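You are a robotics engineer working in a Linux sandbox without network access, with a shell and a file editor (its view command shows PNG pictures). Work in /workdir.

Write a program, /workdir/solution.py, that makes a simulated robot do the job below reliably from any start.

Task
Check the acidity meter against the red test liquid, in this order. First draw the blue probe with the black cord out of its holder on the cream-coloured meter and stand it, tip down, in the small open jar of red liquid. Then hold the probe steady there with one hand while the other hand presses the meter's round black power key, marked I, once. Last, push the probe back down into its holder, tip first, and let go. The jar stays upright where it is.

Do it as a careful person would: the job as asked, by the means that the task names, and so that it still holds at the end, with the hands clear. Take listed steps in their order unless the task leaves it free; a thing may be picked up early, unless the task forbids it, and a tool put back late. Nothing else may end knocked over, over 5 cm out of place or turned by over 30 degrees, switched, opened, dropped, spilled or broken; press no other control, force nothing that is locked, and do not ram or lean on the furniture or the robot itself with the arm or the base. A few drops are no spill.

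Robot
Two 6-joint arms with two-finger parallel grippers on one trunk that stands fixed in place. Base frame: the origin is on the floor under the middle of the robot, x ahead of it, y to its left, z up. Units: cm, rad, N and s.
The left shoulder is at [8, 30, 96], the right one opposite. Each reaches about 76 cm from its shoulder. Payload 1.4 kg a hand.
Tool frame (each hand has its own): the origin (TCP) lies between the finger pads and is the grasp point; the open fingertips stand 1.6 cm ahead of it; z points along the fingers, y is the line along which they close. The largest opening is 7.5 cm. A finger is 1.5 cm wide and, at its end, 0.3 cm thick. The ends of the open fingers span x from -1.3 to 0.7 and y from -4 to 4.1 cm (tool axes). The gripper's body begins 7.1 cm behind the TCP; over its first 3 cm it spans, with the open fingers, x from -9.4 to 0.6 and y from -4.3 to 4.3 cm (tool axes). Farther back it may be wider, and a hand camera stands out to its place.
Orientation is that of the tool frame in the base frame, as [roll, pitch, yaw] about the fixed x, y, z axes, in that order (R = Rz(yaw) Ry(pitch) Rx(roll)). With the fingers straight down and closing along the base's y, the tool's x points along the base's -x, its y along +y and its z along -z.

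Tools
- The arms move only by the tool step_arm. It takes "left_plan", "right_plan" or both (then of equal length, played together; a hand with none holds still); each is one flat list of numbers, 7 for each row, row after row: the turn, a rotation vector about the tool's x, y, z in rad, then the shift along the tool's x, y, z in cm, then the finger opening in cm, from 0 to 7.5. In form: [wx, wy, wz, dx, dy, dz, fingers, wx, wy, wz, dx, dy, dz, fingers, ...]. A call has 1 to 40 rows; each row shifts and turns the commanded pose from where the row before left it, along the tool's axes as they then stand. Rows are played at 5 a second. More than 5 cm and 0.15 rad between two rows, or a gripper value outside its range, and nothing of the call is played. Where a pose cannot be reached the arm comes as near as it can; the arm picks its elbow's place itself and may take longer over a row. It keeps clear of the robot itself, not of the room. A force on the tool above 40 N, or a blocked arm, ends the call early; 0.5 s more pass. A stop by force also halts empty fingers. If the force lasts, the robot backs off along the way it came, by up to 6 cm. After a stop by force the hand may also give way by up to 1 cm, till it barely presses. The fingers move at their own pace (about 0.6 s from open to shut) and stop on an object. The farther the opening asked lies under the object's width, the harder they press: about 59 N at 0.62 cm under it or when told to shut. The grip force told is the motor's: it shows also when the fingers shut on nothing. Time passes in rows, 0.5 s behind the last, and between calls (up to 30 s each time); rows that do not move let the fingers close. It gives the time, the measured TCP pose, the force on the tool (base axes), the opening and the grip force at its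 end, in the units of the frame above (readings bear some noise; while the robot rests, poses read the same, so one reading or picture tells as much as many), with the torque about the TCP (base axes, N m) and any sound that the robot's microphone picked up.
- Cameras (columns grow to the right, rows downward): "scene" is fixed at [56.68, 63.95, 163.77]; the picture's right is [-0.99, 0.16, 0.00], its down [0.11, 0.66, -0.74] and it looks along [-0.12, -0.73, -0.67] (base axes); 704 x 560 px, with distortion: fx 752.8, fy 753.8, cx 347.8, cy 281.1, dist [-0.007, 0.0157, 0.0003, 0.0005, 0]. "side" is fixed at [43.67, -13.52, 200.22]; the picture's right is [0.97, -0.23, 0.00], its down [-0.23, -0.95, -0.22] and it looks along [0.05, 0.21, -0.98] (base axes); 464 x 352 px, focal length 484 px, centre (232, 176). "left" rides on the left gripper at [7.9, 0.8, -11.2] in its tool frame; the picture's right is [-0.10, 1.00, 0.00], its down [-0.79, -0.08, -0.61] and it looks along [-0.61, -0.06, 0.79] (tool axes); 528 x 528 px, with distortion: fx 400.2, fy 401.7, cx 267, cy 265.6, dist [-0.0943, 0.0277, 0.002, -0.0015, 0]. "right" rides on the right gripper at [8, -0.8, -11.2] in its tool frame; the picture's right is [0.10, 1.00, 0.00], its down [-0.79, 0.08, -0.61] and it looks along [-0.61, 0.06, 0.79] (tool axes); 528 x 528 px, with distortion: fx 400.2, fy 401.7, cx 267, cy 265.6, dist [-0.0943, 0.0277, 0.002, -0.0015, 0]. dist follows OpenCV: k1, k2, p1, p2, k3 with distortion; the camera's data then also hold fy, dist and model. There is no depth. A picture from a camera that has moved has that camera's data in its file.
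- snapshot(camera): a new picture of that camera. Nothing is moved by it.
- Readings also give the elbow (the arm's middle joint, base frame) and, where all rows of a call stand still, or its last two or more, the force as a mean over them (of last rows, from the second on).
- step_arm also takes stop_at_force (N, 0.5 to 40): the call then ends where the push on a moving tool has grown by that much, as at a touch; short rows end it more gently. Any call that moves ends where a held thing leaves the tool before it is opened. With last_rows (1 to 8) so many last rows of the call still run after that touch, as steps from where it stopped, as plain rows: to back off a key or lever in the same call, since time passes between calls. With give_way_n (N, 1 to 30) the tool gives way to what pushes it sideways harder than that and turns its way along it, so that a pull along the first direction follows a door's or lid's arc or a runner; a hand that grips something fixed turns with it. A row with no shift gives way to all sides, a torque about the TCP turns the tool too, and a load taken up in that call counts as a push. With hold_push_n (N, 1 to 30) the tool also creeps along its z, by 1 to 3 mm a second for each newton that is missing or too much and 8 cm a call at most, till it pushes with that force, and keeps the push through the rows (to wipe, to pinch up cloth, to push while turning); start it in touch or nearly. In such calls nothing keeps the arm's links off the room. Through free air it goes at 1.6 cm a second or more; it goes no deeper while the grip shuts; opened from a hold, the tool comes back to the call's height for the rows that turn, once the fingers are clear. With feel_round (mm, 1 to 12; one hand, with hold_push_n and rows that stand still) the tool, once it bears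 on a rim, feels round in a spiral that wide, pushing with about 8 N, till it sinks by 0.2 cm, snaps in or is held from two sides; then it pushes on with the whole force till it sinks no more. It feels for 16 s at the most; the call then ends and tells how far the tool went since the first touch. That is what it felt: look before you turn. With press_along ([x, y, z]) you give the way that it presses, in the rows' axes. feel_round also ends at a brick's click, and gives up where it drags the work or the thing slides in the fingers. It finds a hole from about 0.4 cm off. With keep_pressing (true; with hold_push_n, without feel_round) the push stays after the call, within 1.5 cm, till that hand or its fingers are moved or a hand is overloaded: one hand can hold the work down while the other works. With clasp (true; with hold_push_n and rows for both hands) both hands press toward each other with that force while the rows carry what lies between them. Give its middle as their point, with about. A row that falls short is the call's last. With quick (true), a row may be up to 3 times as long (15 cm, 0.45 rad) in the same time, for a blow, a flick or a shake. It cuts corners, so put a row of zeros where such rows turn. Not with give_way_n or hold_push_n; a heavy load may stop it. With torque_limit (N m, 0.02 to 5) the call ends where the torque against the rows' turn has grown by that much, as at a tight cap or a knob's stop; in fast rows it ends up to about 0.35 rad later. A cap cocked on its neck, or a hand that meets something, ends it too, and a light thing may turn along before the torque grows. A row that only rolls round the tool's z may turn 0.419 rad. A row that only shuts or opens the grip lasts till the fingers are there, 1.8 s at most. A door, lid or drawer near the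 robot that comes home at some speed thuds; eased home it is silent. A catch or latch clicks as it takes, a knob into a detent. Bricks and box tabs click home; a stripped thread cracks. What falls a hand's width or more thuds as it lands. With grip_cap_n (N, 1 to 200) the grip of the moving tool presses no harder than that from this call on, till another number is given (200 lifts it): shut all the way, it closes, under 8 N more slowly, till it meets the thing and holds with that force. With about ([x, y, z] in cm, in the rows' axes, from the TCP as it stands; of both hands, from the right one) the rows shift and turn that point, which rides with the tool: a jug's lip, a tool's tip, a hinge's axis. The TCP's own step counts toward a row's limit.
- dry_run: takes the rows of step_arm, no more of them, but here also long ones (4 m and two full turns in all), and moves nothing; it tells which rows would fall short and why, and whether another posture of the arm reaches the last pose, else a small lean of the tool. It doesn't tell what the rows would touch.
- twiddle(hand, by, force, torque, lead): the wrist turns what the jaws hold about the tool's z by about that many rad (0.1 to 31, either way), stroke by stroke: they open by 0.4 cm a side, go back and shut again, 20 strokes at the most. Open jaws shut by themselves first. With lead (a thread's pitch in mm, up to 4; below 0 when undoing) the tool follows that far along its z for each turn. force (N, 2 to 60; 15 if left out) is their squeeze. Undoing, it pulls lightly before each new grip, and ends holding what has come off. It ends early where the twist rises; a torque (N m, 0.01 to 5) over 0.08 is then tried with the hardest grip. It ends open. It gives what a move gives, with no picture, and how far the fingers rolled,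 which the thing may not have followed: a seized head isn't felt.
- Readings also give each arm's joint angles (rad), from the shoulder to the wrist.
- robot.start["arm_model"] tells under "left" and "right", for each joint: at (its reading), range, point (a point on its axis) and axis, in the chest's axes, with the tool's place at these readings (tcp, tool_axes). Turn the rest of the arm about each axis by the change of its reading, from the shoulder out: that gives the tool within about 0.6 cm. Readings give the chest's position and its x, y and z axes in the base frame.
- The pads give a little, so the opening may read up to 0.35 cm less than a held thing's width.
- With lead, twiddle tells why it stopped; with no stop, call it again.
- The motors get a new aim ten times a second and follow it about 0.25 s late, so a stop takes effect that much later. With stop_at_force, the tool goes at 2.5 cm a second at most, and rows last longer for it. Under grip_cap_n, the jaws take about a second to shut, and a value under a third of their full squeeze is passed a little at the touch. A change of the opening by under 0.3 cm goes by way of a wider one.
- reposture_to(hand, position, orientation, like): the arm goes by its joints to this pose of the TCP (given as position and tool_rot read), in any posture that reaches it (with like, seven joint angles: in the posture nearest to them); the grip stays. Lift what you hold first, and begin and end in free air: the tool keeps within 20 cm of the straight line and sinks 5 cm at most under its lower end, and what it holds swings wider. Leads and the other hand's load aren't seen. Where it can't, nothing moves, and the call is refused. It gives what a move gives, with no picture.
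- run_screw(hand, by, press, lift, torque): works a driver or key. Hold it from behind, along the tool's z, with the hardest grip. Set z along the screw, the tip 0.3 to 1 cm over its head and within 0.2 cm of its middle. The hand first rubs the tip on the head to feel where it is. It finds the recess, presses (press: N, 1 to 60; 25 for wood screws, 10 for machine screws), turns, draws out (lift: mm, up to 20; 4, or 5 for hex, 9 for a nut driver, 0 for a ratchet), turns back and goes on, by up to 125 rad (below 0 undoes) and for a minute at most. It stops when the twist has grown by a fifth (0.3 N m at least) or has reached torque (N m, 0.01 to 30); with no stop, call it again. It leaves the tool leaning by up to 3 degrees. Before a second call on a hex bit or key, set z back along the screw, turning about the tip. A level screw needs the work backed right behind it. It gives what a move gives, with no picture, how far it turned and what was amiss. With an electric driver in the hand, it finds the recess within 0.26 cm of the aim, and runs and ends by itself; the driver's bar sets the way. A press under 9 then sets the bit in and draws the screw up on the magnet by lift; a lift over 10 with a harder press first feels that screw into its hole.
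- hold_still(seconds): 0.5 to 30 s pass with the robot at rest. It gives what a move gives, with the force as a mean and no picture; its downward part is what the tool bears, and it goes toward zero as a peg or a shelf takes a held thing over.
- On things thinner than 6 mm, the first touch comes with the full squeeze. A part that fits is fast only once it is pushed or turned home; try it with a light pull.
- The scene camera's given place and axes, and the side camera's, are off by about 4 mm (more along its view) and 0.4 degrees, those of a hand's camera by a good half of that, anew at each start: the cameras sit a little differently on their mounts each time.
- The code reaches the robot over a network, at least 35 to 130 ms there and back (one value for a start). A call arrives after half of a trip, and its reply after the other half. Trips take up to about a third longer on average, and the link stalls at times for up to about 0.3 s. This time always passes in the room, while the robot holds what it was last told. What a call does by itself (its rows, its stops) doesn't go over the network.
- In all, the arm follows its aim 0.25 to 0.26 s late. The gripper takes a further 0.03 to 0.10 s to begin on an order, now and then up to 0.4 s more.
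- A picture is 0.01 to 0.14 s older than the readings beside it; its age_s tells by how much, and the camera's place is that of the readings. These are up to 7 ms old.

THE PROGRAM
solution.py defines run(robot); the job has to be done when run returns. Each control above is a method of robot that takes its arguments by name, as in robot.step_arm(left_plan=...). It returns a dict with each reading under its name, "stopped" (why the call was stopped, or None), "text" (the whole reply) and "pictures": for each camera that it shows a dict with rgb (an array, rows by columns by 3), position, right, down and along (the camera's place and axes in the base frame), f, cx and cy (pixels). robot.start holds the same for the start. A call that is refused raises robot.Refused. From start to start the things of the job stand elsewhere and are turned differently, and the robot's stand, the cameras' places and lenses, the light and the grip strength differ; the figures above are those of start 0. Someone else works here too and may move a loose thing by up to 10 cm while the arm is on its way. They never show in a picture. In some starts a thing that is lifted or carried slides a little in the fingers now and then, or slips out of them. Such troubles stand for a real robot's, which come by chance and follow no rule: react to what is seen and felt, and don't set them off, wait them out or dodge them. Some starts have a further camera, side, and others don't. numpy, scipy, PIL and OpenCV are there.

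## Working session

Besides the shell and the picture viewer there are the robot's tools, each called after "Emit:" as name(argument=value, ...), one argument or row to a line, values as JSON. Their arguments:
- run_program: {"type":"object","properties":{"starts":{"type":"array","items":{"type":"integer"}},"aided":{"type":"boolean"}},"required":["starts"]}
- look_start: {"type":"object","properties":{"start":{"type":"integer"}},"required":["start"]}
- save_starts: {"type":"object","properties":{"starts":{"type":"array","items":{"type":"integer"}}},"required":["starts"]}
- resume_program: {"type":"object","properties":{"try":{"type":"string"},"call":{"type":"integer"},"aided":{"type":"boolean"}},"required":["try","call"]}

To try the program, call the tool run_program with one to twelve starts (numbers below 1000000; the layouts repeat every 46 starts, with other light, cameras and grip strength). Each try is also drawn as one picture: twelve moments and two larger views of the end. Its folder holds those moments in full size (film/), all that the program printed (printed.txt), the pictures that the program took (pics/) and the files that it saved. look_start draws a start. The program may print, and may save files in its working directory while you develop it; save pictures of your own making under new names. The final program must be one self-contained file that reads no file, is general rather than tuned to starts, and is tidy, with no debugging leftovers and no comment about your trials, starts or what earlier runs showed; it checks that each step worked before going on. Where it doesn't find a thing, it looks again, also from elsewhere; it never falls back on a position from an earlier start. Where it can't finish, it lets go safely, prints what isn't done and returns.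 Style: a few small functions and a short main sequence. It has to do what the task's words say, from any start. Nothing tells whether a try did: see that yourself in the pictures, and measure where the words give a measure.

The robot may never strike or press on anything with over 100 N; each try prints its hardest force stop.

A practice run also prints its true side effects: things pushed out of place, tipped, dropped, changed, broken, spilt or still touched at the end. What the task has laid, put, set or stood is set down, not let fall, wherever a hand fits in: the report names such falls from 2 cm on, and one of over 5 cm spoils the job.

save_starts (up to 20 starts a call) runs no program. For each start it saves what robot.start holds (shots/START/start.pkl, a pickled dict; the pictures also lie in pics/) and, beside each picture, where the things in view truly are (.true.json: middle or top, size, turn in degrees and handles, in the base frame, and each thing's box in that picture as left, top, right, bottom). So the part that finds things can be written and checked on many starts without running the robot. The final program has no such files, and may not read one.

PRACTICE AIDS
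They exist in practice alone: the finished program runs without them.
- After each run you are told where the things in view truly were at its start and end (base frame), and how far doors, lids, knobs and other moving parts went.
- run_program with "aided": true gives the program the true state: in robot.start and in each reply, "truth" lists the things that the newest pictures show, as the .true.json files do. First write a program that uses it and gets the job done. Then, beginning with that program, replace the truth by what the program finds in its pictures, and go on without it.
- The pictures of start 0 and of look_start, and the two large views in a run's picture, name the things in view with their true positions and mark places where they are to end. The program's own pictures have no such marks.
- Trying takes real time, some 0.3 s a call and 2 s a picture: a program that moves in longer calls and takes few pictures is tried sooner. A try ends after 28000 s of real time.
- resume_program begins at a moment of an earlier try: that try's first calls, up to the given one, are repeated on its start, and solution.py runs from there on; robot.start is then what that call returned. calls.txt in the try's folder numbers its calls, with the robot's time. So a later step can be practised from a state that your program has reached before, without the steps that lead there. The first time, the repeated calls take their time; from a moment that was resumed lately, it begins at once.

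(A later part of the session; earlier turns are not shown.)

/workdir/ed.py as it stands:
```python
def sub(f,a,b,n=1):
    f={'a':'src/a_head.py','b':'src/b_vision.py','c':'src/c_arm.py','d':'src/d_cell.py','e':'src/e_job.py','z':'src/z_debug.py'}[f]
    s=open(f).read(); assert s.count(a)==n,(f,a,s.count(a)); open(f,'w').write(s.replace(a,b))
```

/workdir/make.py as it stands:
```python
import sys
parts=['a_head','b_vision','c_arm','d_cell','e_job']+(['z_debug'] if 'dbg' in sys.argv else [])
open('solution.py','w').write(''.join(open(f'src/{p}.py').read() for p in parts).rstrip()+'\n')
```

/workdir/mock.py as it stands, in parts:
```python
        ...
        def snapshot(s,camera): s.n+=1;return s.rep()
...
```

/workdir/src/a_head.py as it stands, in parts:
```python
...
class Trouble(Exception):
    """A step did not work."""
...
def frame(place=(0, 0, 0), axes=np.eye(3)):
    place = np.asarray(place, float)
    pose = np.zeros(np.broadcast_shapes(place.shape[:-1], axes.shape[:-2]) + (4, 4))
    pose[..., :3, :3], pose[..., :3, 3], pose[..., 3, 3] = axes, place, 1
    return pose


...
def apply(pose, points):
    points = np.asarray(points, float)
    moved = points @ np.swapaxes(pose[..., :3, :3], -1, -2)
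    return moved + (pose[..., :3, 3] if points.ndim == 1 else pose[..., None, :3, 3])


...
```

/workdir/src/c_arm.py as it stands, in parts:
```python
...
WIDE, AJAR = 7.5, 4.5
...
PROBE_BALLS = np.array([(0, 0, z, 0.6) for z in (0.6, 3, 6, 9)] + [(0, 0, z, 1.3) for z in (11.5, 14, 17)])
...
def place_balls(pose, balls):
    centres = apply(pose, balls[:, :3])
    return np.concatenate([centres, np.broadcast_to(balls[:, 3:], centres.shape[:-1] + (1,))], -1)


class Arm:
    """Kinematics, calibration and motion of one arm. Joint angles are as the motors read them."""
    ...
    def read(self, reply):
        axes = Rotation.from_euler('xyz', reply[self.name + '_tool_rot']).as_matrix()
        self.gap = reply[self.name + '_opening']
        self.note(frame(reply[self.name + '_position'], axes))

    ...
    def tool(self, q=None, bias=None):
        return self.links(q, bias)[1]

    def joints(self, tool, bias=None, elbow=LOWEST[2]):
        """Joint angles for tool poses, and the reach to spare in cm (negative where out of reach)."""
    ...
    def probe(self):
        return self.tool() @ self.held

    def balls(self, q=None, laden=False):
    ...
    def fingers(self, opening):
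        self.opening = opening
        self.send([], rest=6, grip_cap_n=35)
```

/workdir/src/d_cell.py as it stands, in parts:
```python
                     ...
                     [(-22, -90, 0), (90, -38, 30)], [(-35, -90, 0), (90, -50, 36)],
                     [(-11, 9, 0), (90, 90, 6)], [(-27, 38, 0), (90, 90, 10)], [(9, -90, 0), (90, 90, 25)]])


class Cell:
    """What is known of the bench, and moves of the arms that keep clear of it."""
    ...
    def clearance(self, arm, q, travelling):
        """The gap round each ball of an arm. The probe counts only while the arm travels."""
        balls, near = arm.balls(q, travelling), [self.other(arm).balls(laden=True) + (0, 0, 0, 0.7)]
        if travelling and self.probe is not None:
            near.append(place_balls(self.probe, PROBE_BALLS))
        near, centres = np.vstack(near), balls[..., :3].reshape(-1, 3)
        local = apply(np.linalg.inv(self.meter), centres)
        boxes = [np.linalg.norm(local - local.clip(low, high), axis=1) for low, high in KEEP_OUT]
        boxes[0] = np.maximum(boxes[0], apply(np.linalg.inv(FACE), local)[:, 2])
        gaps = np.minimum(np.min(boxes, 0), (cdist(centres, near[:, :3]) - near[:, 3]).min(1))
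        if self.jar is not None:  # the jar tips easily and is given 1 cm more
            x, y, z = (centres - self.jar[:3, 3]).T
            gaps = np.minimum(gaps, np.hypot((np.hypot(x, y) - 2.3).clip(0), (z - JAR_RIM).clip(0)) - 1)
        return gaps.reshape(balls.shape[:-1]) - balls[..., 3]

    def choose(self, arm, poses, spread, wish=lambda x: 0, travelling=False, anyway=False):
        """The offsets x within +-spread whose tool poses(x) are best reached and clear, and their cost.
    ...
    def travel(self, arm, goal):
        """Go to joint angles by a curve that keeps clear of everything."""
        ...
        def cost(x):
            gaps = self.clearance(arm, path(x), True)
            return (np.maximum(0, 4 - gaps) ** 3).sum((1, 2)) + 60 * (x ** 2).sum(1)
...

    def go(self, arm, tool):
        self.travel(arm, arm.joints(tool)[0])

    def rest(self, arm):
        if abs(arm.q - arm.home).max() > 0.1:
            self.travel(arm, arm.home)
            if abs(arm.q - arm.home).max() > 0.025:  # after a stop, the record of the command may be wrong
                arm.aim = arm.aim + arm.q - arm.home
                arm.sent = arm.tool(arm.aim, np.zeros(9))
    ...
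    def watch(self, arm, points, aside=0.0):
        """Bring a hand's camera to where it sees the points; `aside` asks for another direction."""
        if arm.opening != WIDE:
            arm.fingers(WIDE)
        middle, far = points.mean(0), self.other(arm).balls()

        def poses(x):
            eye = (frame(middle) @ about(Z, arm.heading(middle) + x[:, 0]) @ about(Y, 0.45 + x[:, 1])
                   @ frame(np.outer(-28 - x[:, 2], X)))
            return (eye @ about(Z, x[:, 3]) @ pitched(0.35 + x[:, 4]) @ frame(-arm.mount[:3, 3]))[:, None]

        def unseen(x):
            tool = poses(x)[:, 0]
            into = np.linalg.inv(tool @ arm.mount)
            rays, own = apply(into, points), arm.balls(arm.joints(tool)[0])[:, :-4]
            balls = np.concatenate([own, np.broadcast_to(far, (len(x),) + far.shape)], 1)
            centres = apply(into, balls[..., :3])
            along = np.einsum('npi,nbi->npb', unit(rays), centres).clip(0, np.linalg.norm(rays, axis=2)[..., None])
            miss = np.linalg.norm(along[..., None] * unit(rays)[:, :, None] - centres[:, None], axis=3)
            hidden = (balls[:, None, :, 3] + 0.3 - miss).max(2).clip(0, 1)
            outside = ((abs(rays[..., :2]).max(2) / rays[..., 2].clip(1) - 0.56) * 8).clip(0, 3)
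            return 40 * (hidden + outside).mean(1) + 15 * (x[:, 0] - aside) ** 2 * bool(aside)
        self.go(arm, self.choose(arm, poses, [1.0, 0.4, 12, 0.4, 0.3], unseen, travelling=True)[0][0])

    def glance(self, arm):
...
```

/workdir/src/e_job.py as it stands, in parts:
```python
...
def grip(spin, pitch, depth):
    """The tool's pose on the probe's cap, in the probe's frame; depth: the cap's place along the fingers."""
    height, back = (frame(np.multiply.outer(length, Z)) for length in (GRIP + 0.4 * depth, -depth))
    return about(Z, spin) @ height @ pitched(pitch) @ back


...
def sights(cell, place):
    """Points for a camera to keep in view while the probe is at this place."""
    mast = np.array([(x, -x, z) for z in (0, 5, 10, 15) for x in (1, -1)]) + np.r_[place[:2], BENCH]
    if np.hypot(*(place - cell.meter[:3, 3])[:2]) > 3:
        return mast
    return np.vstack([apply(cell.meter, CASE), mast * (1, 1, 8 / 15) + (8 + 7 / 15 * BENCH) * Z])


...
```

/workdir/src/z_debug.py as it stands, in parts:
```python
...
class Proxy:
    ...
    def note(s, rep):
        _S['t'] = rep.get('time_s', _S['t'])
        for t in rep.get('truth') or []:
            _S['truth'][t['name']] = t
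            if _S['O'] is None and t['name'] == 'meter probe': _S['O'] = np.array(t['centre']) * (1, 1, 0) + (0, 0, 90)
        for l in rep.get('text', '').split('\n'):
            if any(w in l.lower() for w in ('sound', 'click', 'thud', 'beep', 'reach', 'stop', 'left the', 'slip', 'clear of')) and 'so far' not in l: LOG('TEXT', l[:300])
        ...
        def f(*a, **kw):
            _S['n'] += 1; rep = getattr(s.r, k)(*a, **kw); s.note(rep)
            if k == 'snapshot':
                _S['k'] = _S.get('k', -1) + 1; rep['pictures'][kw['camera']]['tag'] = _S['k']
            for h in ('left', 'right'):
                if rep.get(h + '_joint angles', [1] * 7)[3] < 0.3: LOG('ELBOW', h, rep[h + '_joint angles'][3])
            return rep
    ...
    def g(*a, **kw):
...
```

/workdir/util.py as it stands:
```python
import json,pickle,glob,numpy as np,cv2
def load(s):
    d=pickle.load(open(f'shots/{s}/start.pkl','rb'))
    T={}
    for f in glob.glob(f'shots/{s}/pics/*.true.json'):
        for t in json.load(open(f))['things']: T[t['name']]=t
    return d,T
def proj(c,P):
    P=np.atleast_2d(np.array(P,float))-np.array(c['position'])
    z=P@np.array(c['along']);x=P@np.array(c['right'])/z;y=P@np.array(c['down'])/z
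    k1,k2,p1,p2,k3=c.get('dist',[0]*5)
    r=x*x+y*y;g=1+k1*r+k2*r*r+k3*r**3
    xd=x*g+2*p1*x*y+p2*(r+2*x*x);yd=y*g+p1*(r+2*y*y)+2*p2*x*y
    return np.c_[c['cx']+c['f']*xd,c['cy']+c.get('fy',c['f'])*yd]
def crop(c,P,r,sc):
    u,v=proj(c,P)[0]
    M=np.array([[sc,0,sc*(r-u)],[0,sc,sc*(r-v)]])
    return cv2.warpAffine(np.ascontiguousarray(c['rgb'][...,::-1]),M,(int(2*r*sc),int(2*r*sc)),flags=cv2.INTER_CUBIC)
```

View /workdir/o.png

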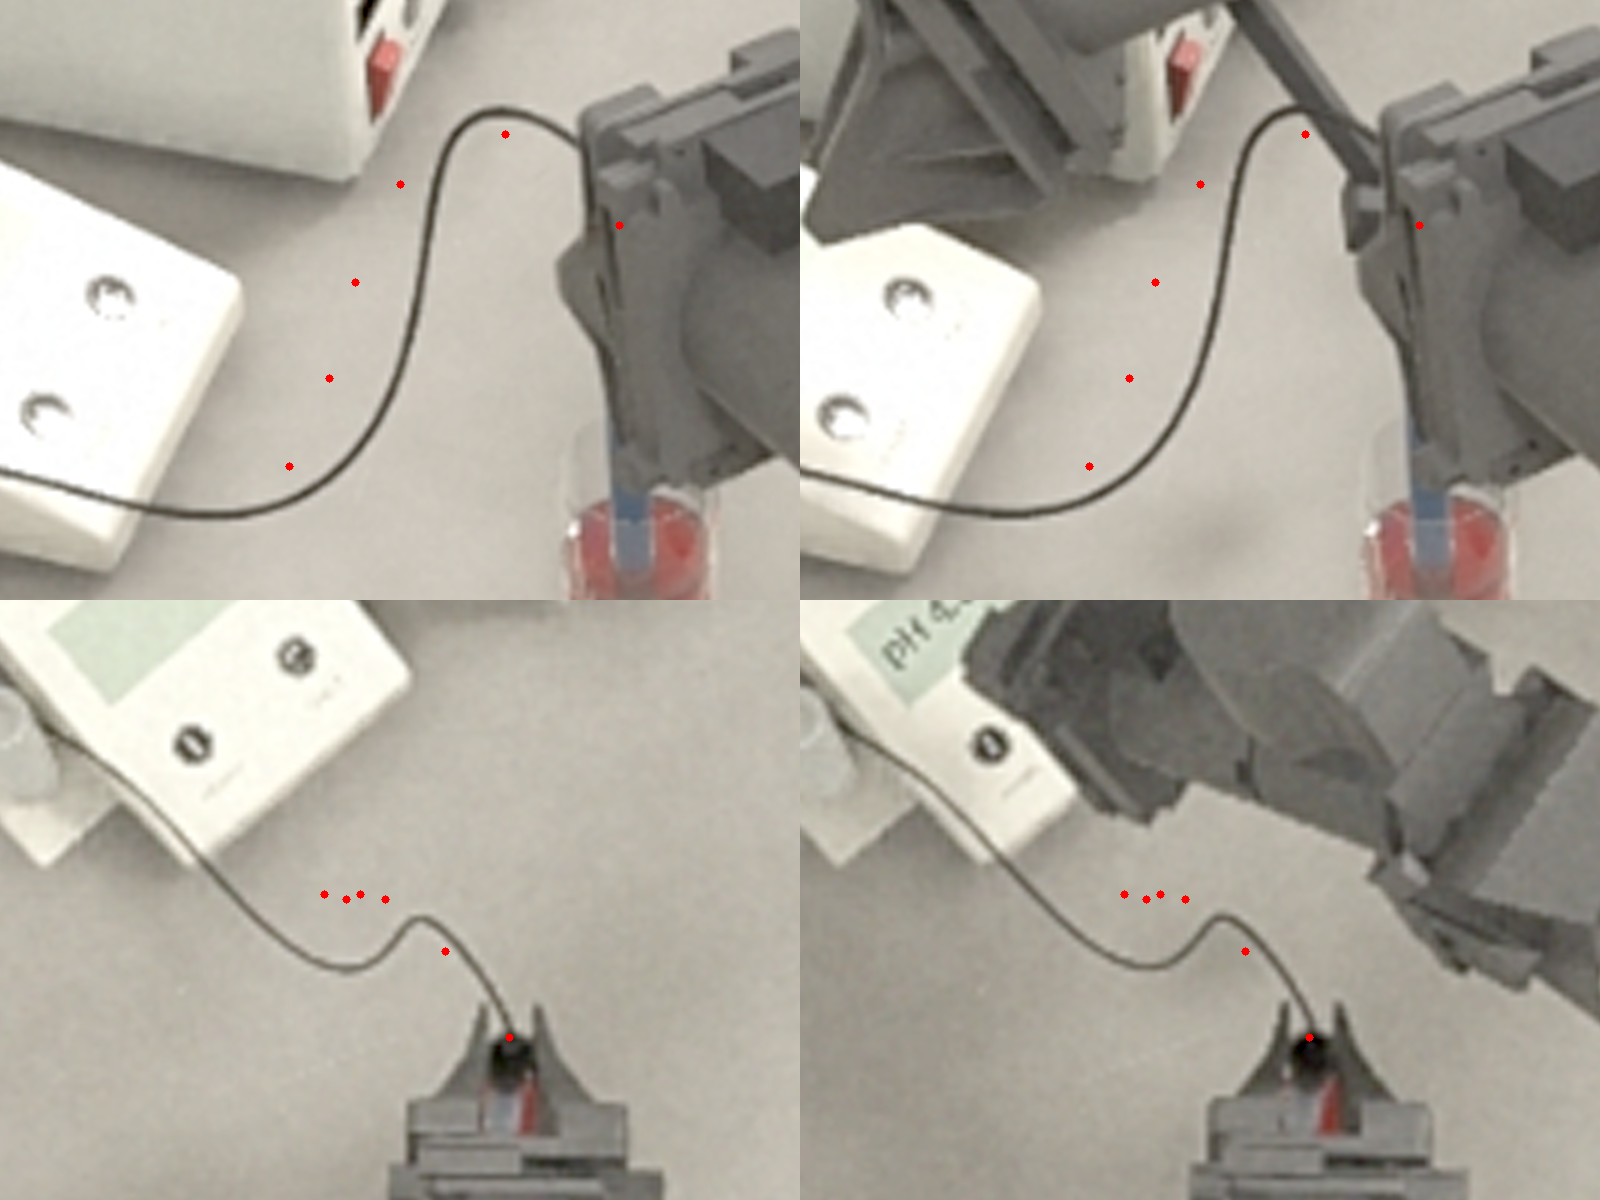

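```bash
cd /workdir && export OMP_NUM_THREADS=1 OPENBLAS_NUM_THREADS=1 && cat > t53.py <<'E'
import sys,pickle
from util import load
exec(''.join(open(f'src/{p}.py').read() for p in['a_head','b_vision','c_arm','d_cell','e_job']))
np.set_printoptions(precision=1,suppress=True,linewidth=200)
d,T=load(25)
class R: start=d
F=pickle.load(open('runs/036_start1129/fits.pkl','rb'));f=[f for f in F if f['n']<=95][-1]
c=Cell(R);c.meter=f['meter'];c.jar=f['jar'];m0=f['m0']
def pose(p,e): return frame(np.array(p)+m0,Rotation.from_euler('ZYZ',np.array(e)+(0,90,0),degrees=True).as_matrix())
L,Rr=c.left,c.right
L.held=np.linalg.inv(grip(0,.1,0));L.note(frame(m0+(-22.34,-4,.79))@pose(-m0,(-43,11,0))@frame(-L.held[:3,3]))
paths=[]
Arm.follow=lambda arm,path,pace:paths.append(np.vstack([arm.q,path]))
cord=apply(L.probe(),15*Z)+np.array([(0,0,1.5),(2,0,3),(4,0,2),(5.5,0,-2),(6.5,0,-7),(8.5,0,-12)])
for k in range(12):
    Rr.note(pose((-4.73,-6.64,11.51),(20,25,1)));c.watch(Rr,sights(c,c.jar[:3,3]))
    p=paths[-1];b=Rr.balls(p);g=(np.linalg.norm(b[:,:,None,:3]-cord,axis=-1).min(-1)-b[...,3])
    i,j=np.unravel_index(g.argmin(),g.shape)
    moved=np.linalg.norm(np.diff(Rr.tool(p)[:,:3,3],axis=0),axis=1);way=np.maximum(moved,35*np.linalg.norm(np.diff(p,axis=0),axis=1)).sum()
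    print('rows',int(1.6*way/4)+3,'min',g.min().round(1),'step',i,'ball',j,'tool',(Rr.tool(p[[3,6,9,12,20]])[:,:3,3]-m0).round().tolist(),g.min(1)[:12])
E
python t53.py
```

```text
rows 27 min 3.1 step 0 ball 16 tool [[-7.0, -12.0, 22.0], [-11.0, -15.0, 27.0], [-14.0, -17.0, 28.0], [-17.0, -18.0, 28.0], [-30.0, -14.0, 20.0]] [ 3.1  4.   5.1  7.   8.8 10.1 11.  11.7 12.  12.  11.8 11.4]
rows 24 min 3.1 step 0 ball 16 tool [[-6.0, -8.0, 17.0], [-9.0, -11.0, 22.0], [-13.0, -12.0, 24.0], [-18.0, -14.0, 25.0], [-29.0, -15.0, 19.0]] [3.1 3.7 3.8 3.8 4.1 4.8 5.5 5.8 6.1 6.2 6.2 6. ]
rows 24 min 3.1 step 0 ball 16 tool [[-8.0, -12.0, 21.0], [-12.0, -16.0, 23.0], [-16.0, -18.0, 21.0], [-20.0, -19.0, 19.0], [-30.0, -14.0, 20.0]] [3.1 4.1 5.2 6.8 7.8 8.5 8.8 8.9 9.  9.  9.  9.2]
rows 25 min 2.5 step 2 ball 8 tool [[-9.0, -9.0, 17.0], [-12.0, -12.0, 18.0], [-16.0, -16.0, 16.0], [-19.0, -19.0, 14.0], [-29.0, -15.0, 19.0]] [3.1 3.  2.5 2.5 2.9 2.9 3.1 3.6 4.5 5.3 6.3 7.1]
rows 26 min 3.1 step 0 ball 16 tool [[-5.0, -9.0, 16.0], [-8.0, -13.0, 19.0], [-13.0, -17.0, 20.0], [-19.0, -19.0, 20.0], [-30.0, -14.0, 19.0]] [3.1 3.7 4.  4.  4.2 4.6 5.4 5.8 6.3 7.1 7.7 8.5]
rows 25 min 2.2 step 4 ball 8 tool [[-7.0, -9.0, 15.0], [-10.0, -12.0, 17.0], [-14.0, -14.0, 18.0], [-18.0, -15.0, 18.0], [-29.0, -15.0, 19.0]] [3.1 3.  2.8 2.3 2.2 2.4 2.9 3.  3.4 4.  4.3 4.9]
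rows 26 min 3.1 step 0 ball 16 tool [[-5.0, -11.0, 17.0], [-6.0, -14.0, 21.0], [-10.0, -15.0, 23.0], [-14.0, -15.0, 24.0], [-30.0, -14.0, 19.0]] [3.1 4.5 5.3 6.  6.7 7.3 7.8 8.3 8.5 8.3 8.2 7.8]
rows 27 min 3.1 step 0 ball 16 tool [[-7.0, -14.0, 21.0], [-11.0, -19.0, 25.0], [-15.0, -22.0, 26.0], [-19.0, -23.0, 24.0], [-29.0, -15.0, 19.0]] [ 3.1  4.3  5.6  7.5  9.4 10.7 11.8 12.5 13.  13.3 13.6 13.7]
rows 25 min 3.1 step 0 ball 16 tool [[-7.0, -10.0, 17.0], [-10.0, -13.0, 22.0], [-15.0, -14.0, 24.0], [-20.0, -15.0, 24.0], [-30.0, -13.0, 19.0]] [3.1 3.7 3.6 3.7 4.3 5.1 5.5 6.  6.3 6.4 6.4 6.6]
rows 24 min 3.1 step 0 ball 16 tool [[-7.0, -10.0, 16.0], [-10.0, -13.0, 20.0], [-12.0, -15.0, 22.0], [-15.0, -17.0, 23.0], [-29.0, -14.0, 19.0]] [3.1 3.3 3.1 3.3 4.  4.8 5.4 6.2 6.8 7.4 7.8 8.2]
rows 31 min 3.1 step 0 ball 16 tool [[-7.0, -10.0, 25.0], [-10.0, -13.0, 28.0], [-12.0, -15.0, 25.0], [-16.0, -17.0, 20.0], [-28.0, -16.0, 18.0]] [ 3.1  4.7  6.9  8.9 10.6 11.4 11.5 11.  10.2  9.1  8.1  7.5]
rows 25 min 2.6 step 2 ball 8 tool [[-8.0, -10.0, 16.0], [-11.0, -13.0, 21.0], [-14.0, -16.0, 26.0], [-18.0, -18.0, 28.0], [-29.0, -14.0, 19.0]] [ 3.1  2.9  2.6  2.7  3.7  4.6  5.9  7.1  8.2  9.3 10.1 10.9]
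```

```bash
cd /workdir && export OMP_NUM_THREADS=1 OPENBLAS_NUM_THREADS=1 && cat > t54.py <<'E'
import sys,re,json
exec(open('t45.py').read().split("def one")[0])
run='runs/036_start1129'
F=pickle.load(open(run+'/fits.pkl','rb'));f=[f for f in F if f['n']==143][0]
fs=[f for f in sorted(glob.glob(run+'/pics/*.png')) if '/000_' not in f]
m0=f['m0']
for n,h in (('112','left'),('156','right'),('165','left'),('166','right')):
    j=json.load(open(f'{run}/pics/{n}_{h}.json'));print(n,h,np.array(j['position'])-m0,j['along'])
for d in f['views']:
    if 'right' in fs[d['tag']]:
        mount=frame((8,-.8,-11.2),np.array([[.1,1,0],[-.79,.08,-.61],[-.61,.06,.79]]).T)
        print('tool at 143',(d['pose']@np.linalg.inv(mount))[:3,3]-m0)
ims=[cv2.imread(f'{run}/pics/{n}.png') for n in ('157_scene','167_scene')]
a=[cv2.resize(i[60:420,200:620],None,fx=2,fy=2,interpolation=cv2.INTER_CUBIC) for i in ims]
b=[cv2.resize(cv2.imread(f'{run}/pics/{n}.png')[0:260,110:450],(840,642),interpolation=cv2.INTER_CUBIC) for n in ('158_side','168_side')]
cv2.imwrite('o.png',np.vstack([np.hstack(a),np.hstack(b)]))
E
python t54.py; cat runs/036_start1129/printed.txt
```

```text
112 left [-31.04   3.26   8.07] [0.6483, -0.619, 0.4433]
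156 right [-17.08 -12.94   8.76] [0.8907, 0.4099, 0.1968]
165 left [-35.95   7.96   9.23] [0.6489, -0.6206, 0.4402]
166 right [-40.03 -26.09  20.7 ] [0.5448, 0.8164, -0.1918]
tool at 143 [-32.29 -14.59  18.12]
cleared 169 Not done: putting the probe back (the probe is not to be seen).
```

View /workdir/o.png

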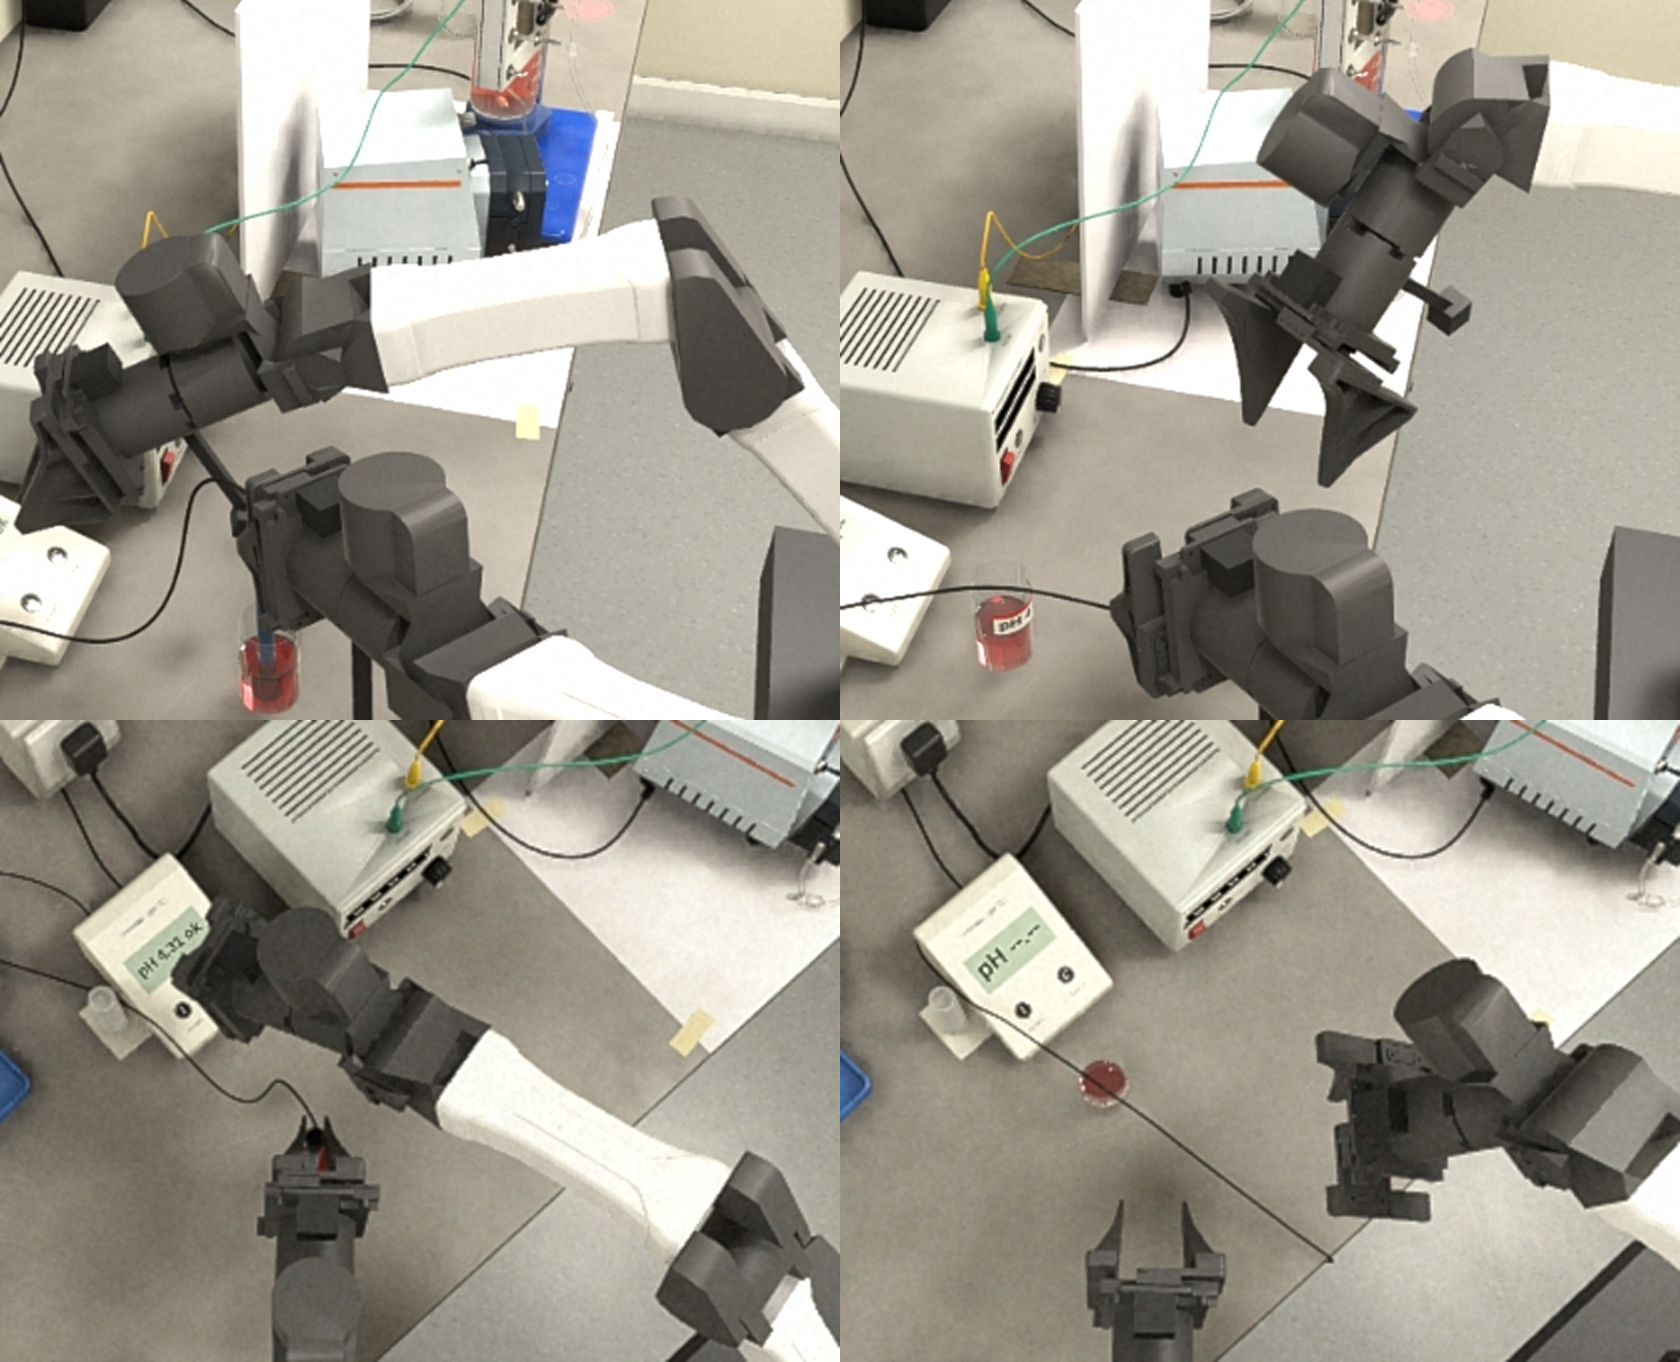

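```bash
cd /workdir && cat > solution.py <<'E'
def run(robot):
    for c in ('scene', 'side', 'left', 'right'):
        r = robot.snapshot(camera=c)
    print({k: v for k, v in r.items() if k.startswith(('left', 'right')) and ('force' in k or 'position' in k or 'torque' in k)})
E
```

```text
(no output)
```

Emit:
resume_program(
  try="036_start1129",
  call=137,
)

```text
start 1129: the program ran to its end; ended at 247 s after 4 calls; force stops 0; side effects: probe is still touched; picture: runs/037_start1129/film.png
truly, at the start (base frame, cm): meter probe middle [73.5, -7.4, 98.5], turned -90.0 degrees; red buffer jar middle [51.3, -11.5, 93.7], turned -33.0 degrees; meter power key middle [69.5, -12.5, 93.4], slid to -0.0 (shut 0.0, open 0.2); probe holder top [73.5, -7.4, 90.9], turned -90.0 degrees; yellow buffer jar middle [52.0, 35.0, 93.7], turned -90.0 degrees; red screw cap middle [47.0, 14.0, 90.7], turned -90.0 degrees; yellow screw cap middle [52.0, 35.0, 97.1], turned -90.0 degrees; sample jar middle [50.0, 45.0, 93.7], turned -90.0 degrees; supply power switch middle [64.8, -28.8, 93.5], turned to -12.0 degrees (shut -12.0, open 12.0); thumb nut middle [64.5, 25.0, 93.3], turned -90.0 degrees; current knob middle [64.1, -38.0, 93.6], turned to 0.0 degrees (shut 0.0, open 270.0); output key middle [65.0, -32.4, 93.6], slid to -0.0 (shut 0.0, open 0.2); thumb nut middle [64.5, 17.0, 93.3], turned -90.0 degrees; counter zero key middle [65.0, -39.2, 98.3], slid to -0.0 (shut 0.0, open 0.2); tube clamp lever middle [42.4, -63.5, 101.0], turned to -0.0 degrees (shut 0.0, open 70.0); salt-crusted titanium electrode middle [67.7, 33.8, 90.0], turned -98.0 degrees
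truly, at the end (base frame, cm): meter probe middle [46.2, -17.7, 99.2], turned -110.0 degrees; red buffer jar middle [47.1, -16.8, 93.7], turned -61.0 degrees; meter power key middle [69.6, -12.4, 93.4], slid to -0.0 (shut 0.0, open 0.2); probe holder top [73.6, -7.3, 90.9], turned -90.0 degrees; probe cord middle [64.2, -14.1, 98.4]; supply power switch middle [64.8, -28.8, 93.5], turned to -12.0 degrees (shut -12.0, open 12.0); green banana plug middle [67.7, -35.2, 102.5], turned -90.0 degrees; output key middle [65.0, -32.4, 93.6], slid to -0.0 (shut 0.0, open 0.2); calibration key middle [69.6, -17.4, 93.4], slid to -0.0 (shut 0.0, open 0.2); counter zero key middle [65.0, -39.2, 98.3], slid to -0.0 (shut 0.0, open 0.2); current knob middle [64.1, -38.0, 93.6], turned to 0.0 degrees (shut 0.0, open 270.0); yellow banana plug middle [69.5, -39.0, 102.5], turned -90.0 degrees; green test lead middle [58.6, -51.7, 109.5]; acidity meter middle [73.6, -12.9, 94.0], turned -90.0 degrees; current supply middle [73.6, -34.0, 95.8], turned -90.0 degrees; red screw cap middle [47.0, 14.0, 90.7], turned -90.0 degrees
truly, parts that move: meter power key slides from 0 (shut) to 2 (open) mm: -0 at the start, -0 to 0.7 on the way, -0 at the end; supply power switch turns from -12 (shut) to 12 (open) degrees: -12 at the start, -12 to -12 on the way, -12 at the end; current knob turns from 0 (shut) to 270 (open) degrees: 0 at the start, 0 to 0 on the way, 0 at the end; output key slides from 0 (shut) to 2 (open) mm: -0 at the start, -0 to -0 on the way, -0 at the end; counter zero key slides from 0 (shut) to 2 (open) mm: -0 at the start, -0 to -0 on the way, -0 at the end; tube clamp lever turns from 0 (shut) to 70 (open) degrees: -0 at the start, -0 to -0 on the way, -0 at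 the end; calibration key slides from 0 (shut) to 2 (open) mm: -0 at the start, -0 to -0 on the way, -0 at the end; pump speed knob turns from 0 (shut) to 270 (open) degrees: 135 at the start, 135 to 135 on the way, 135 at the end
{}
```

```bash
cd /workdir && python make.py dbg && ls runs/037_start1129/pics | grep png && python - <<'E'
import cv2,numpy as np,glob
P=lambda n:cv2.imread(sorted(glob.glob(f'runs/037_start1129/pics/*_{n}.png'))[-1])
g=lambda i:(255*(i/255.)**.7).astype('u1')
a=cv2.resize(P('scene')[120:460,140:560],(840,680),interpolation=cv2.INTER_CUBIC)
b=cv2.resize(P('side')[30:270,130:426],(840,680),interpolation=cv2.INTER_CUBIC)
c=[cv2.resize(P(n),(560,560)) for n in('left','right')]
cv2.imwrite('o.png',g(np.vstack([np.hstack([a,b]),np.hstack(c+[0*c[0]])])))
E
```

```text
166_scene.png
167_side.png
168_left.png
169_right.png
```

View /workdir/o.png

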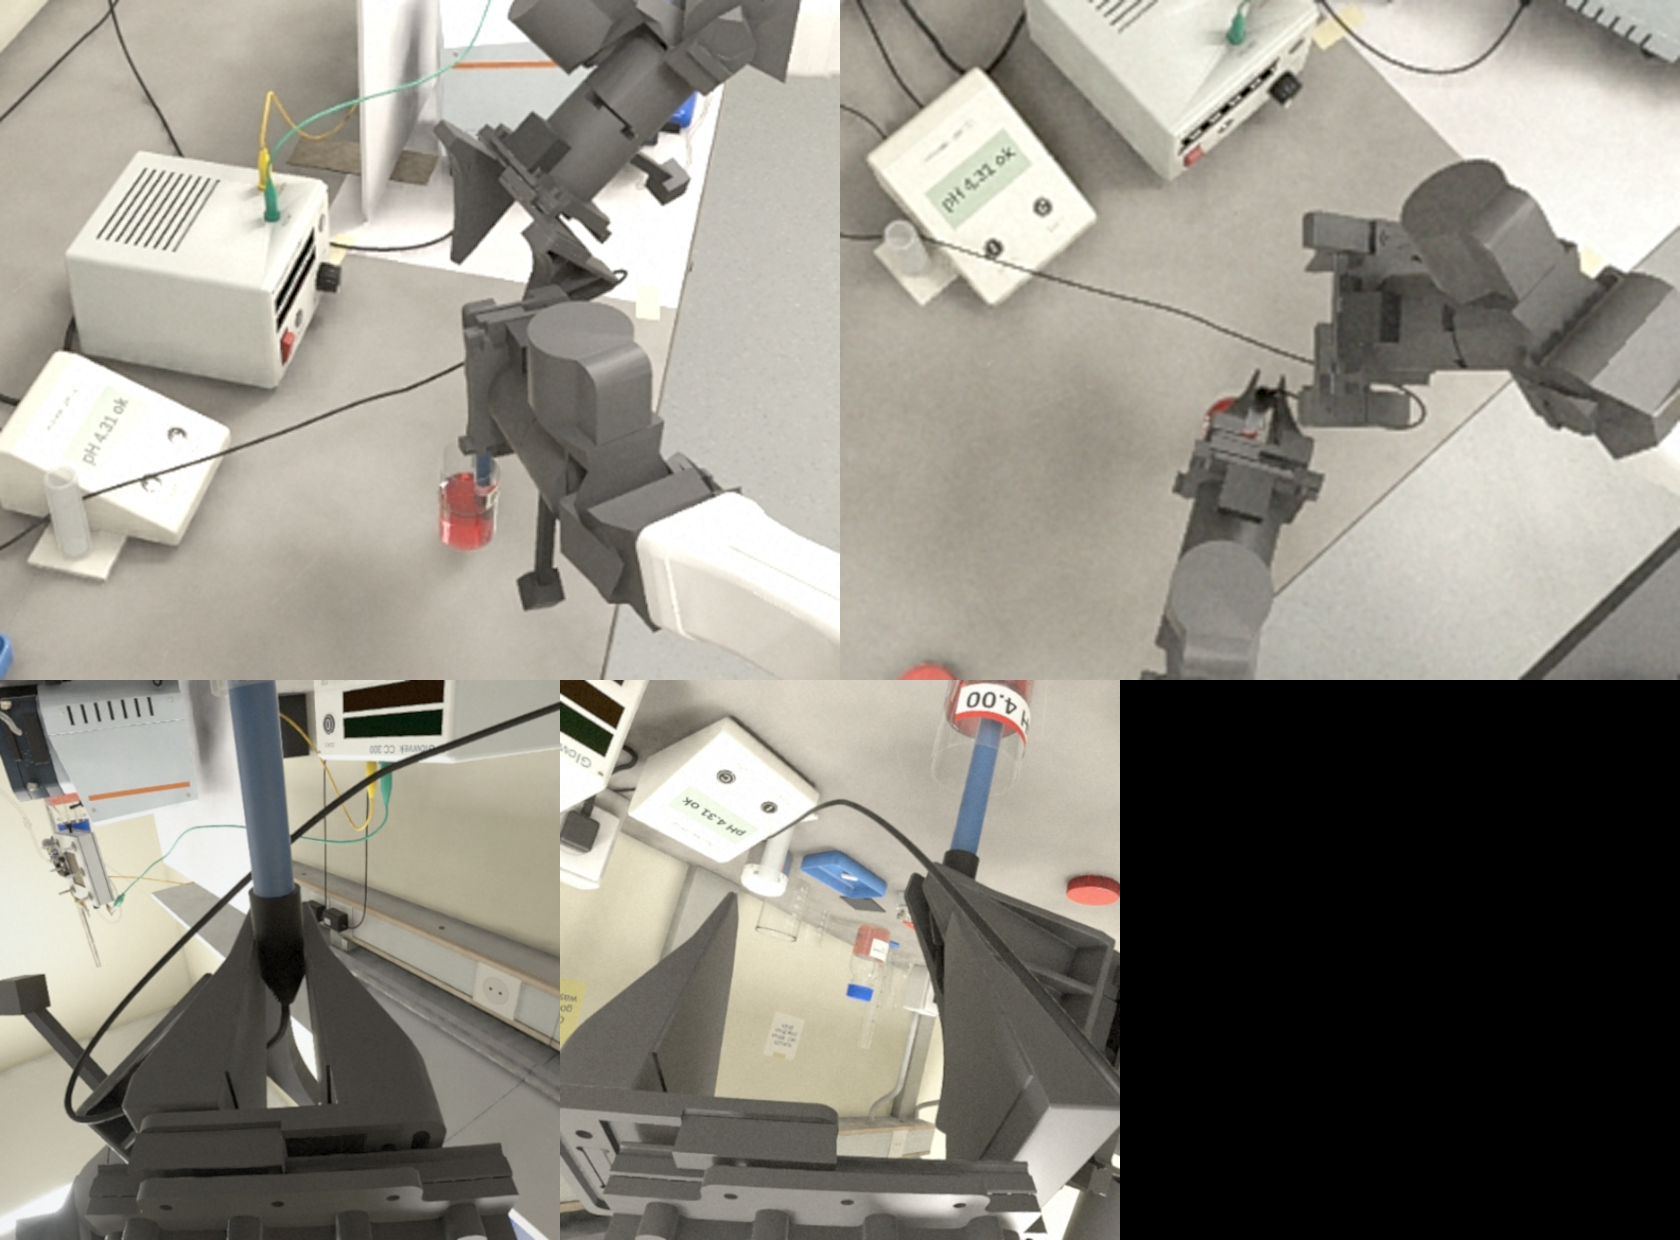

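```bash
cd /workdir && export OMP_NUM_THREADS=1 OPENBLAS_NUM_THREADS=1 && python - <<'E'
from ed import sub
sub('d',"""[(9, -90, 0), (90, 90, 25)]])
""","""[(9, -90, 0), (90, 90, 25)]])
# The arc in which the cord hangs from the probe's top towards the meter.
CORD = np.array([(0, 0, 1.5), (2, 0, 3), (4, 0, 2), (5.5, 0, -2), (6.5, 0, -7), (8.5, 0, -12)])
""")
sub('d','''        """The gap round each ball of an arm. The probe counts only while the arm travels."""
        balls, near = arm.balls(q, travelling), [self.other(arm).balls(laden=True) + (0, 0, 0, 0.7)]
        if travelling and self.probe is not None:
            near.append(place_balls(self.probe, PROBE_BALLS))
        near, centres = np.vstack(near), balls[..., :3].reshape(-1, 3)
''','''        """The gap round each ball of an arm. The probe and its cord count only while the arm travels."""
        balls, other = arm.balls(q, travelling), self.other(arm)
        near, probe = other.balls(laden=True) + (0, 0, 0, 0.7), self.probe if other.held is None else other.probe()
        if travelling and probe is not None:
            near = np.vstack([near, place_balls(probe, PROBE_BALLS)])
        centres, radii = balls[..., :3].reshape(-1, 3), balls[..., 3].ravel()
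''')
sub('d','''        return gaps.reshape(balls.shape[:-1]) - balls[..., 3]
''','''        if travelling and probe is not None:  # the cord is given a wide berth, but bars no way
            cord = apply(frame(apply(probe, 15 * Z), self.meter[:3, :3]), CORD)
            gaps = np.minimum(gaps, radii + 0.5 + 0.5 * (cdist(centres, cord).min(1) - radii).clip(0))
        return (gaps - radii).reshape(balls.shape[:-1])
''')
sub('d','''    def go(self, arm, tool):
        self.travel(arm, arm.joints(tool)[0])
''','''    def go(self, arm, tool):
        """Travel to a tool pose. An arm that is held back, as by the cord, returns to where it came from."""
        start = arm.q
        self.travel(arm, arm.joints(tool)[0])
        if np.linalg.norm((arm.tool() - tool)[:3, 3]) > 4:
            self.travel(arm, start)
            raise Trouble(f'the {arm.name} arm is held back')
''')
sub('d','''`aside` asks for another direction."""
        if arm.opening != WIDE:
            arm.fingers(WIDE)
''','''`aside` asks for another direction.
        The fingers open only there: wide open, they are hooks for the cord."""
''')
sub('d','''        self.go(arm, self.choose(arm, poses, [1.0, 0.4, 12, 0.4, 0.3], unseen, travelling=True)[0][0])
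''','''        opening, arm.opening = arm.opening, WIDE
        try:
            tool = self.choose(arm, poses, [1.0, 0.4, 12, 0.4, 0.3], unseen, travelling=True)[0][0]
        finally:
            arm.opening = opening
        self.go(arm, tool)
        if opening != WIDE:
            arm.fingers(WIDE)
''')
E
sed -i 's/^for k in range(12):/Arm.fingers=lambda *a:0;Rr.opening=2.2;Cell.go=lambda c,a,t:c.travel(a,a.joints(t)[0])\nfor k in range(8):/' t53.py; python t53.py | cut -c1-30,150-; python t51.py 25 18 34 14 15 16 20 35 11 29 41 7 2 36
```

```text
rows 28 min 3.1 step 0 ball 16.1  5.   7.1  9.1 10.6 11.6 12.1 12.1 11.7 11.2 10.3  9.4]
rows 24 min 3.1 step 0 ball 16 4.2 5.3 6.7 8.  9.  9.3 9.5 9.5 9.4 9.2 9. ]
rows 27 min 3.1 step 0 ball 16.1  5.2  8.3 11.3 13.8 15.9 17.3 18.3 18.9 19.2 19.1 18.6]
rows 26 min 3.1 step 0 ball 16  5.4  7.   8.4  9.5 10.3 10.8 11.2 11.  10.4  9.8  9.1]
rows 30 min 3.1 step 0 ball 16.1  5.6  8.9 11.9 14.2 16.  17.3 18.1 18.4 18.1 17.5 16.6]
rows 27 min 3.1 step 0 ball 161  5.   6.7  8.5 10.3 11.6 12.8 13.4 13.8 13.7 13.3 12.8]
rows 30 min 3.1 step 0 ball 16.1  5.7  8.7 11.  13.3 15.5 17.4 18.9 19.4 18.7 17.7 16.3]
rows 26 min 3.1 step 0 ball 161  6.1  9.1 11.8 14.  15.5 16.5 16.9 16.7 16.1 15.4 14.2]
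18 [ 68.5 -12.4] [-22.9  -4.4]      gap 0.6 cost 21.5 [] | r@66 16.7>7.6>2.7 (hard 7.0>6.1>3.1) r@76 2.4>8.4>2.7 (hard 1.4>3.4>3.1) r@81 2.7>7.3>15.6 (hard 3.1>4.1>5.6)
25 [73.5 -7.4] [-22.2  -4.1] swap gap 0.6 cost 22.4 [] | r@92 15.1>8.1>2.7 (hard 5.8>4.7>3.9) r@102 2.8>7.5>2.7 (hard 2.5>3.5>3.8) r@107 2.7>8.7>15.4 (hard 3.8>5.4>5.1)
34 [68.5 -2.4] [-14.2  -3.3]      gap 0.6 cost 40.7 [] | r@64 16.6>9.9>0.2 (hard 6.7>5.9>1.7) r@74 -0.5>12.0>0.2 (hard 1.1>4.0>1.7) r@80 0.2>11.9>15.2 (hard 1.7>5.1>5.0)
14 [68.5 -2.4] [-14.6  -3.3]      gap 0.6 cost 37.3 [] | r@64 16.7>10.0>0.5 (hard 6.9>5.1>1.9) r@74 -0.3>10.6>0.5 (hard 1.2>4.4>1.9) r@79 0.5>9.5>15.7 (hard 1.9>5.3>5.7)
15 [ 68.5 -12.4] [-28.5  -1.4]      gap 0.6 cost 20.8 [] | r@76 0.3>7.1>3.6 (hard 3.1>4.1>5.0)
16 [73.5 -7.4] [-30.8  -1.5] swap gap 0.6 cost 20.8 [] | r@103 2.3>5.2>3.9 (hard 3.1>4.5>5.0)
20 [68.5 -2.4] [-24.6  -1.3]      gap 0.6 cost 20.8 [] | r@74 2.6>7.2>4.3 (hard 1.7>3.4>3.2)
35 [73.5 -7.4] [-14.9  -0.4] swap gap 0.6 cost 24.1 [] | r@92 13.8>6.8>3.0 (hard 4.6>4.5>2.8) r@102 2.5>7.2>3.0 (hard 2.3>5.1>2.8) r@107 3.0>7.5>15.5 (hard 2.8>5.2>5.5)
11 [73.5 -7.4] [-13.4   4.5] swap gap 0.3 cost 142.2 [] |
29 [73.5 -7.4] [-32.8   1. ] swap gap 0.6 cost 20.8 [] |
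41 [ 68.5 -22.4] [-18.5  11.7] swap gap 0.6 cost 20.8 [] |
7 [78.5 -2.4] [-29.2   8.6] swap gap 0.4 cost 154.1 [] |
2 [ 68.5 -12.4] [-21.7   1.8]      gap 0.6 cost 20.8 [] |
36 [68.5 -2.4] [-25.7  12.8]      gap 0.6 cost 20.8 [] |
```

```bash
cd /workdir && export OMP_NUM_THREADS=1 OPENBLAS_NUM_THREADS=1 && python - <<'E'
from ed import sub
sub('d',"        if cost(x)[0] > 5:\n","        if cost(x)[0] > 5 and np.linalg.norm(goal - arm.q) > 0.15:  # short ways are best left straight\n")
E
python t51.py 25 34 15 16 35 | cut -c1-220; cat sweep.py | head -30; (time python sweep.py 11 30) 2>&1 | cut -c1-150 | grep -v '^no side' | awk '!/\[\]$/ || /real/'
```

```text
25 [73.5 -7.4] [-22.2  -4.1] swap gap 0.6 cost 22.4 [] | r@92 15.1>8.1>2.7 (hard 5.8>4.7>3.9) r@102 2.8>7.5>2.7 (hard 2.5>3.5>3.8) r@107 2.7>8.7>15.4 (hard 3.8>5.4>5.1)
34 [68.5 -2.4] [-14.2  -3.3]      gap 0.6 cost 40.7 [] | r@64 16.6>9.9>0.2 (hard 6.7>5.9>1.7) r@74 -0.5>-0.3>0.2 (hard 1.1>1.2>1.7) r@79 0.2>10.8>16.4 (hard 1.7>4.4>6.4)
15 [ 68.5 -12.4] [-28.5  -1.4]      gap 0.6 cost 20.8 [] | r@76 0.3>7.1>3.6 (hard 3.1>4.1>5.0)
16 [73.5 -7.4] [-30.8  -1.5] swap gap 0.6 cost 20.8 [] | r@103 2.3>5.2>3.9 (hard 3.1>4.5>5.0)
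35 [73.5 -7.4] [-14.9  -0.4] swap gap 0.6 cost 24.1 [] | r@92 13.8>6.8>3.0 (hard 4.6>4.5>2.8) r@102 2.5>7.2>3.0 (hard 2.3>5.1>2.8) r@107 3.0>7.5>15.5 (hard 2.8>5.2>5.5)
import sys,numpy as np
from mock import one
from multiprocessing import Pool
rng=np.random.default_rng(int(sys.argv[1]))
P=[(68.5,-22.4),(68.5,-17.4),(68.5,-12.4),(68.5,-7.4),(68.5,-2.4),(68.5,2.6),(68.5,7.6),(68.5,12.6),(73.5,-12.4),(73.5,-7.4),(73.5,-2.4),(73.5,2.6),(73.5,7.6),(78.5,-2.4),(78.5,-7.4),(78.5,2.6),(63.5,-2.4)]
jobs=[]
for k in range(int(sys.argv[2])):
    o=P[k%len(P)]
    while True:
        j=np.array([rng.uniform(-35,-12),rng.uniform(-8,22)])
        if np.hypot(*(j-(-26.5,21.4)))>6: break
    jobs.append((int(rng.integers(46)),None,float(rng.choice([1,1,rng.uniform(0.1,6.2)])),(*o,*j),f's{k}'))
with Pool(2) as p: p.starmap(one,jobs,1)

real	2m49.346s
user	5m16.784s
sys	0m13.374s
```

```bash
cd /workdir && export OMP_NUM_THREADS=1 OPENBLAS_NUM_THREADS=1 && sed -i 's/np.linalg.norm(goal - arm.q) > 0.15:/np.linalg.norm(goal - arm.q) > 0.22:/' src/d_cell.py && python t51.py 25 35 | cut -c1-220; cp -r src bak/src14; python make.py dbg
```

```text
35 [73.5 -7.4] [-14.9  -0.4] swap gap 0.4 cost 24.1 [] | r@92 13.8>6.8>3.0 (hard 4.6>4.5>2.8) r@102 2.5>2.6>3.0 (hard 2.3>2.3>2.8) r@107 3.0>7.9>16.0 (hard 2.8>5.9>5.8)
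25 [73.5 -7.4] [-22.2  -4.1] swap gap 0.6 cost 22.4 [] | r@92 15.1>8.1>2.7 (hard 5.8>4.7>3.9) r@102 2.8>2.7>2.7 (hard 2.5>2.7>3.8) r@107 2.7>7.3>16.7 (hard 3.8>3.5>6.2)
```

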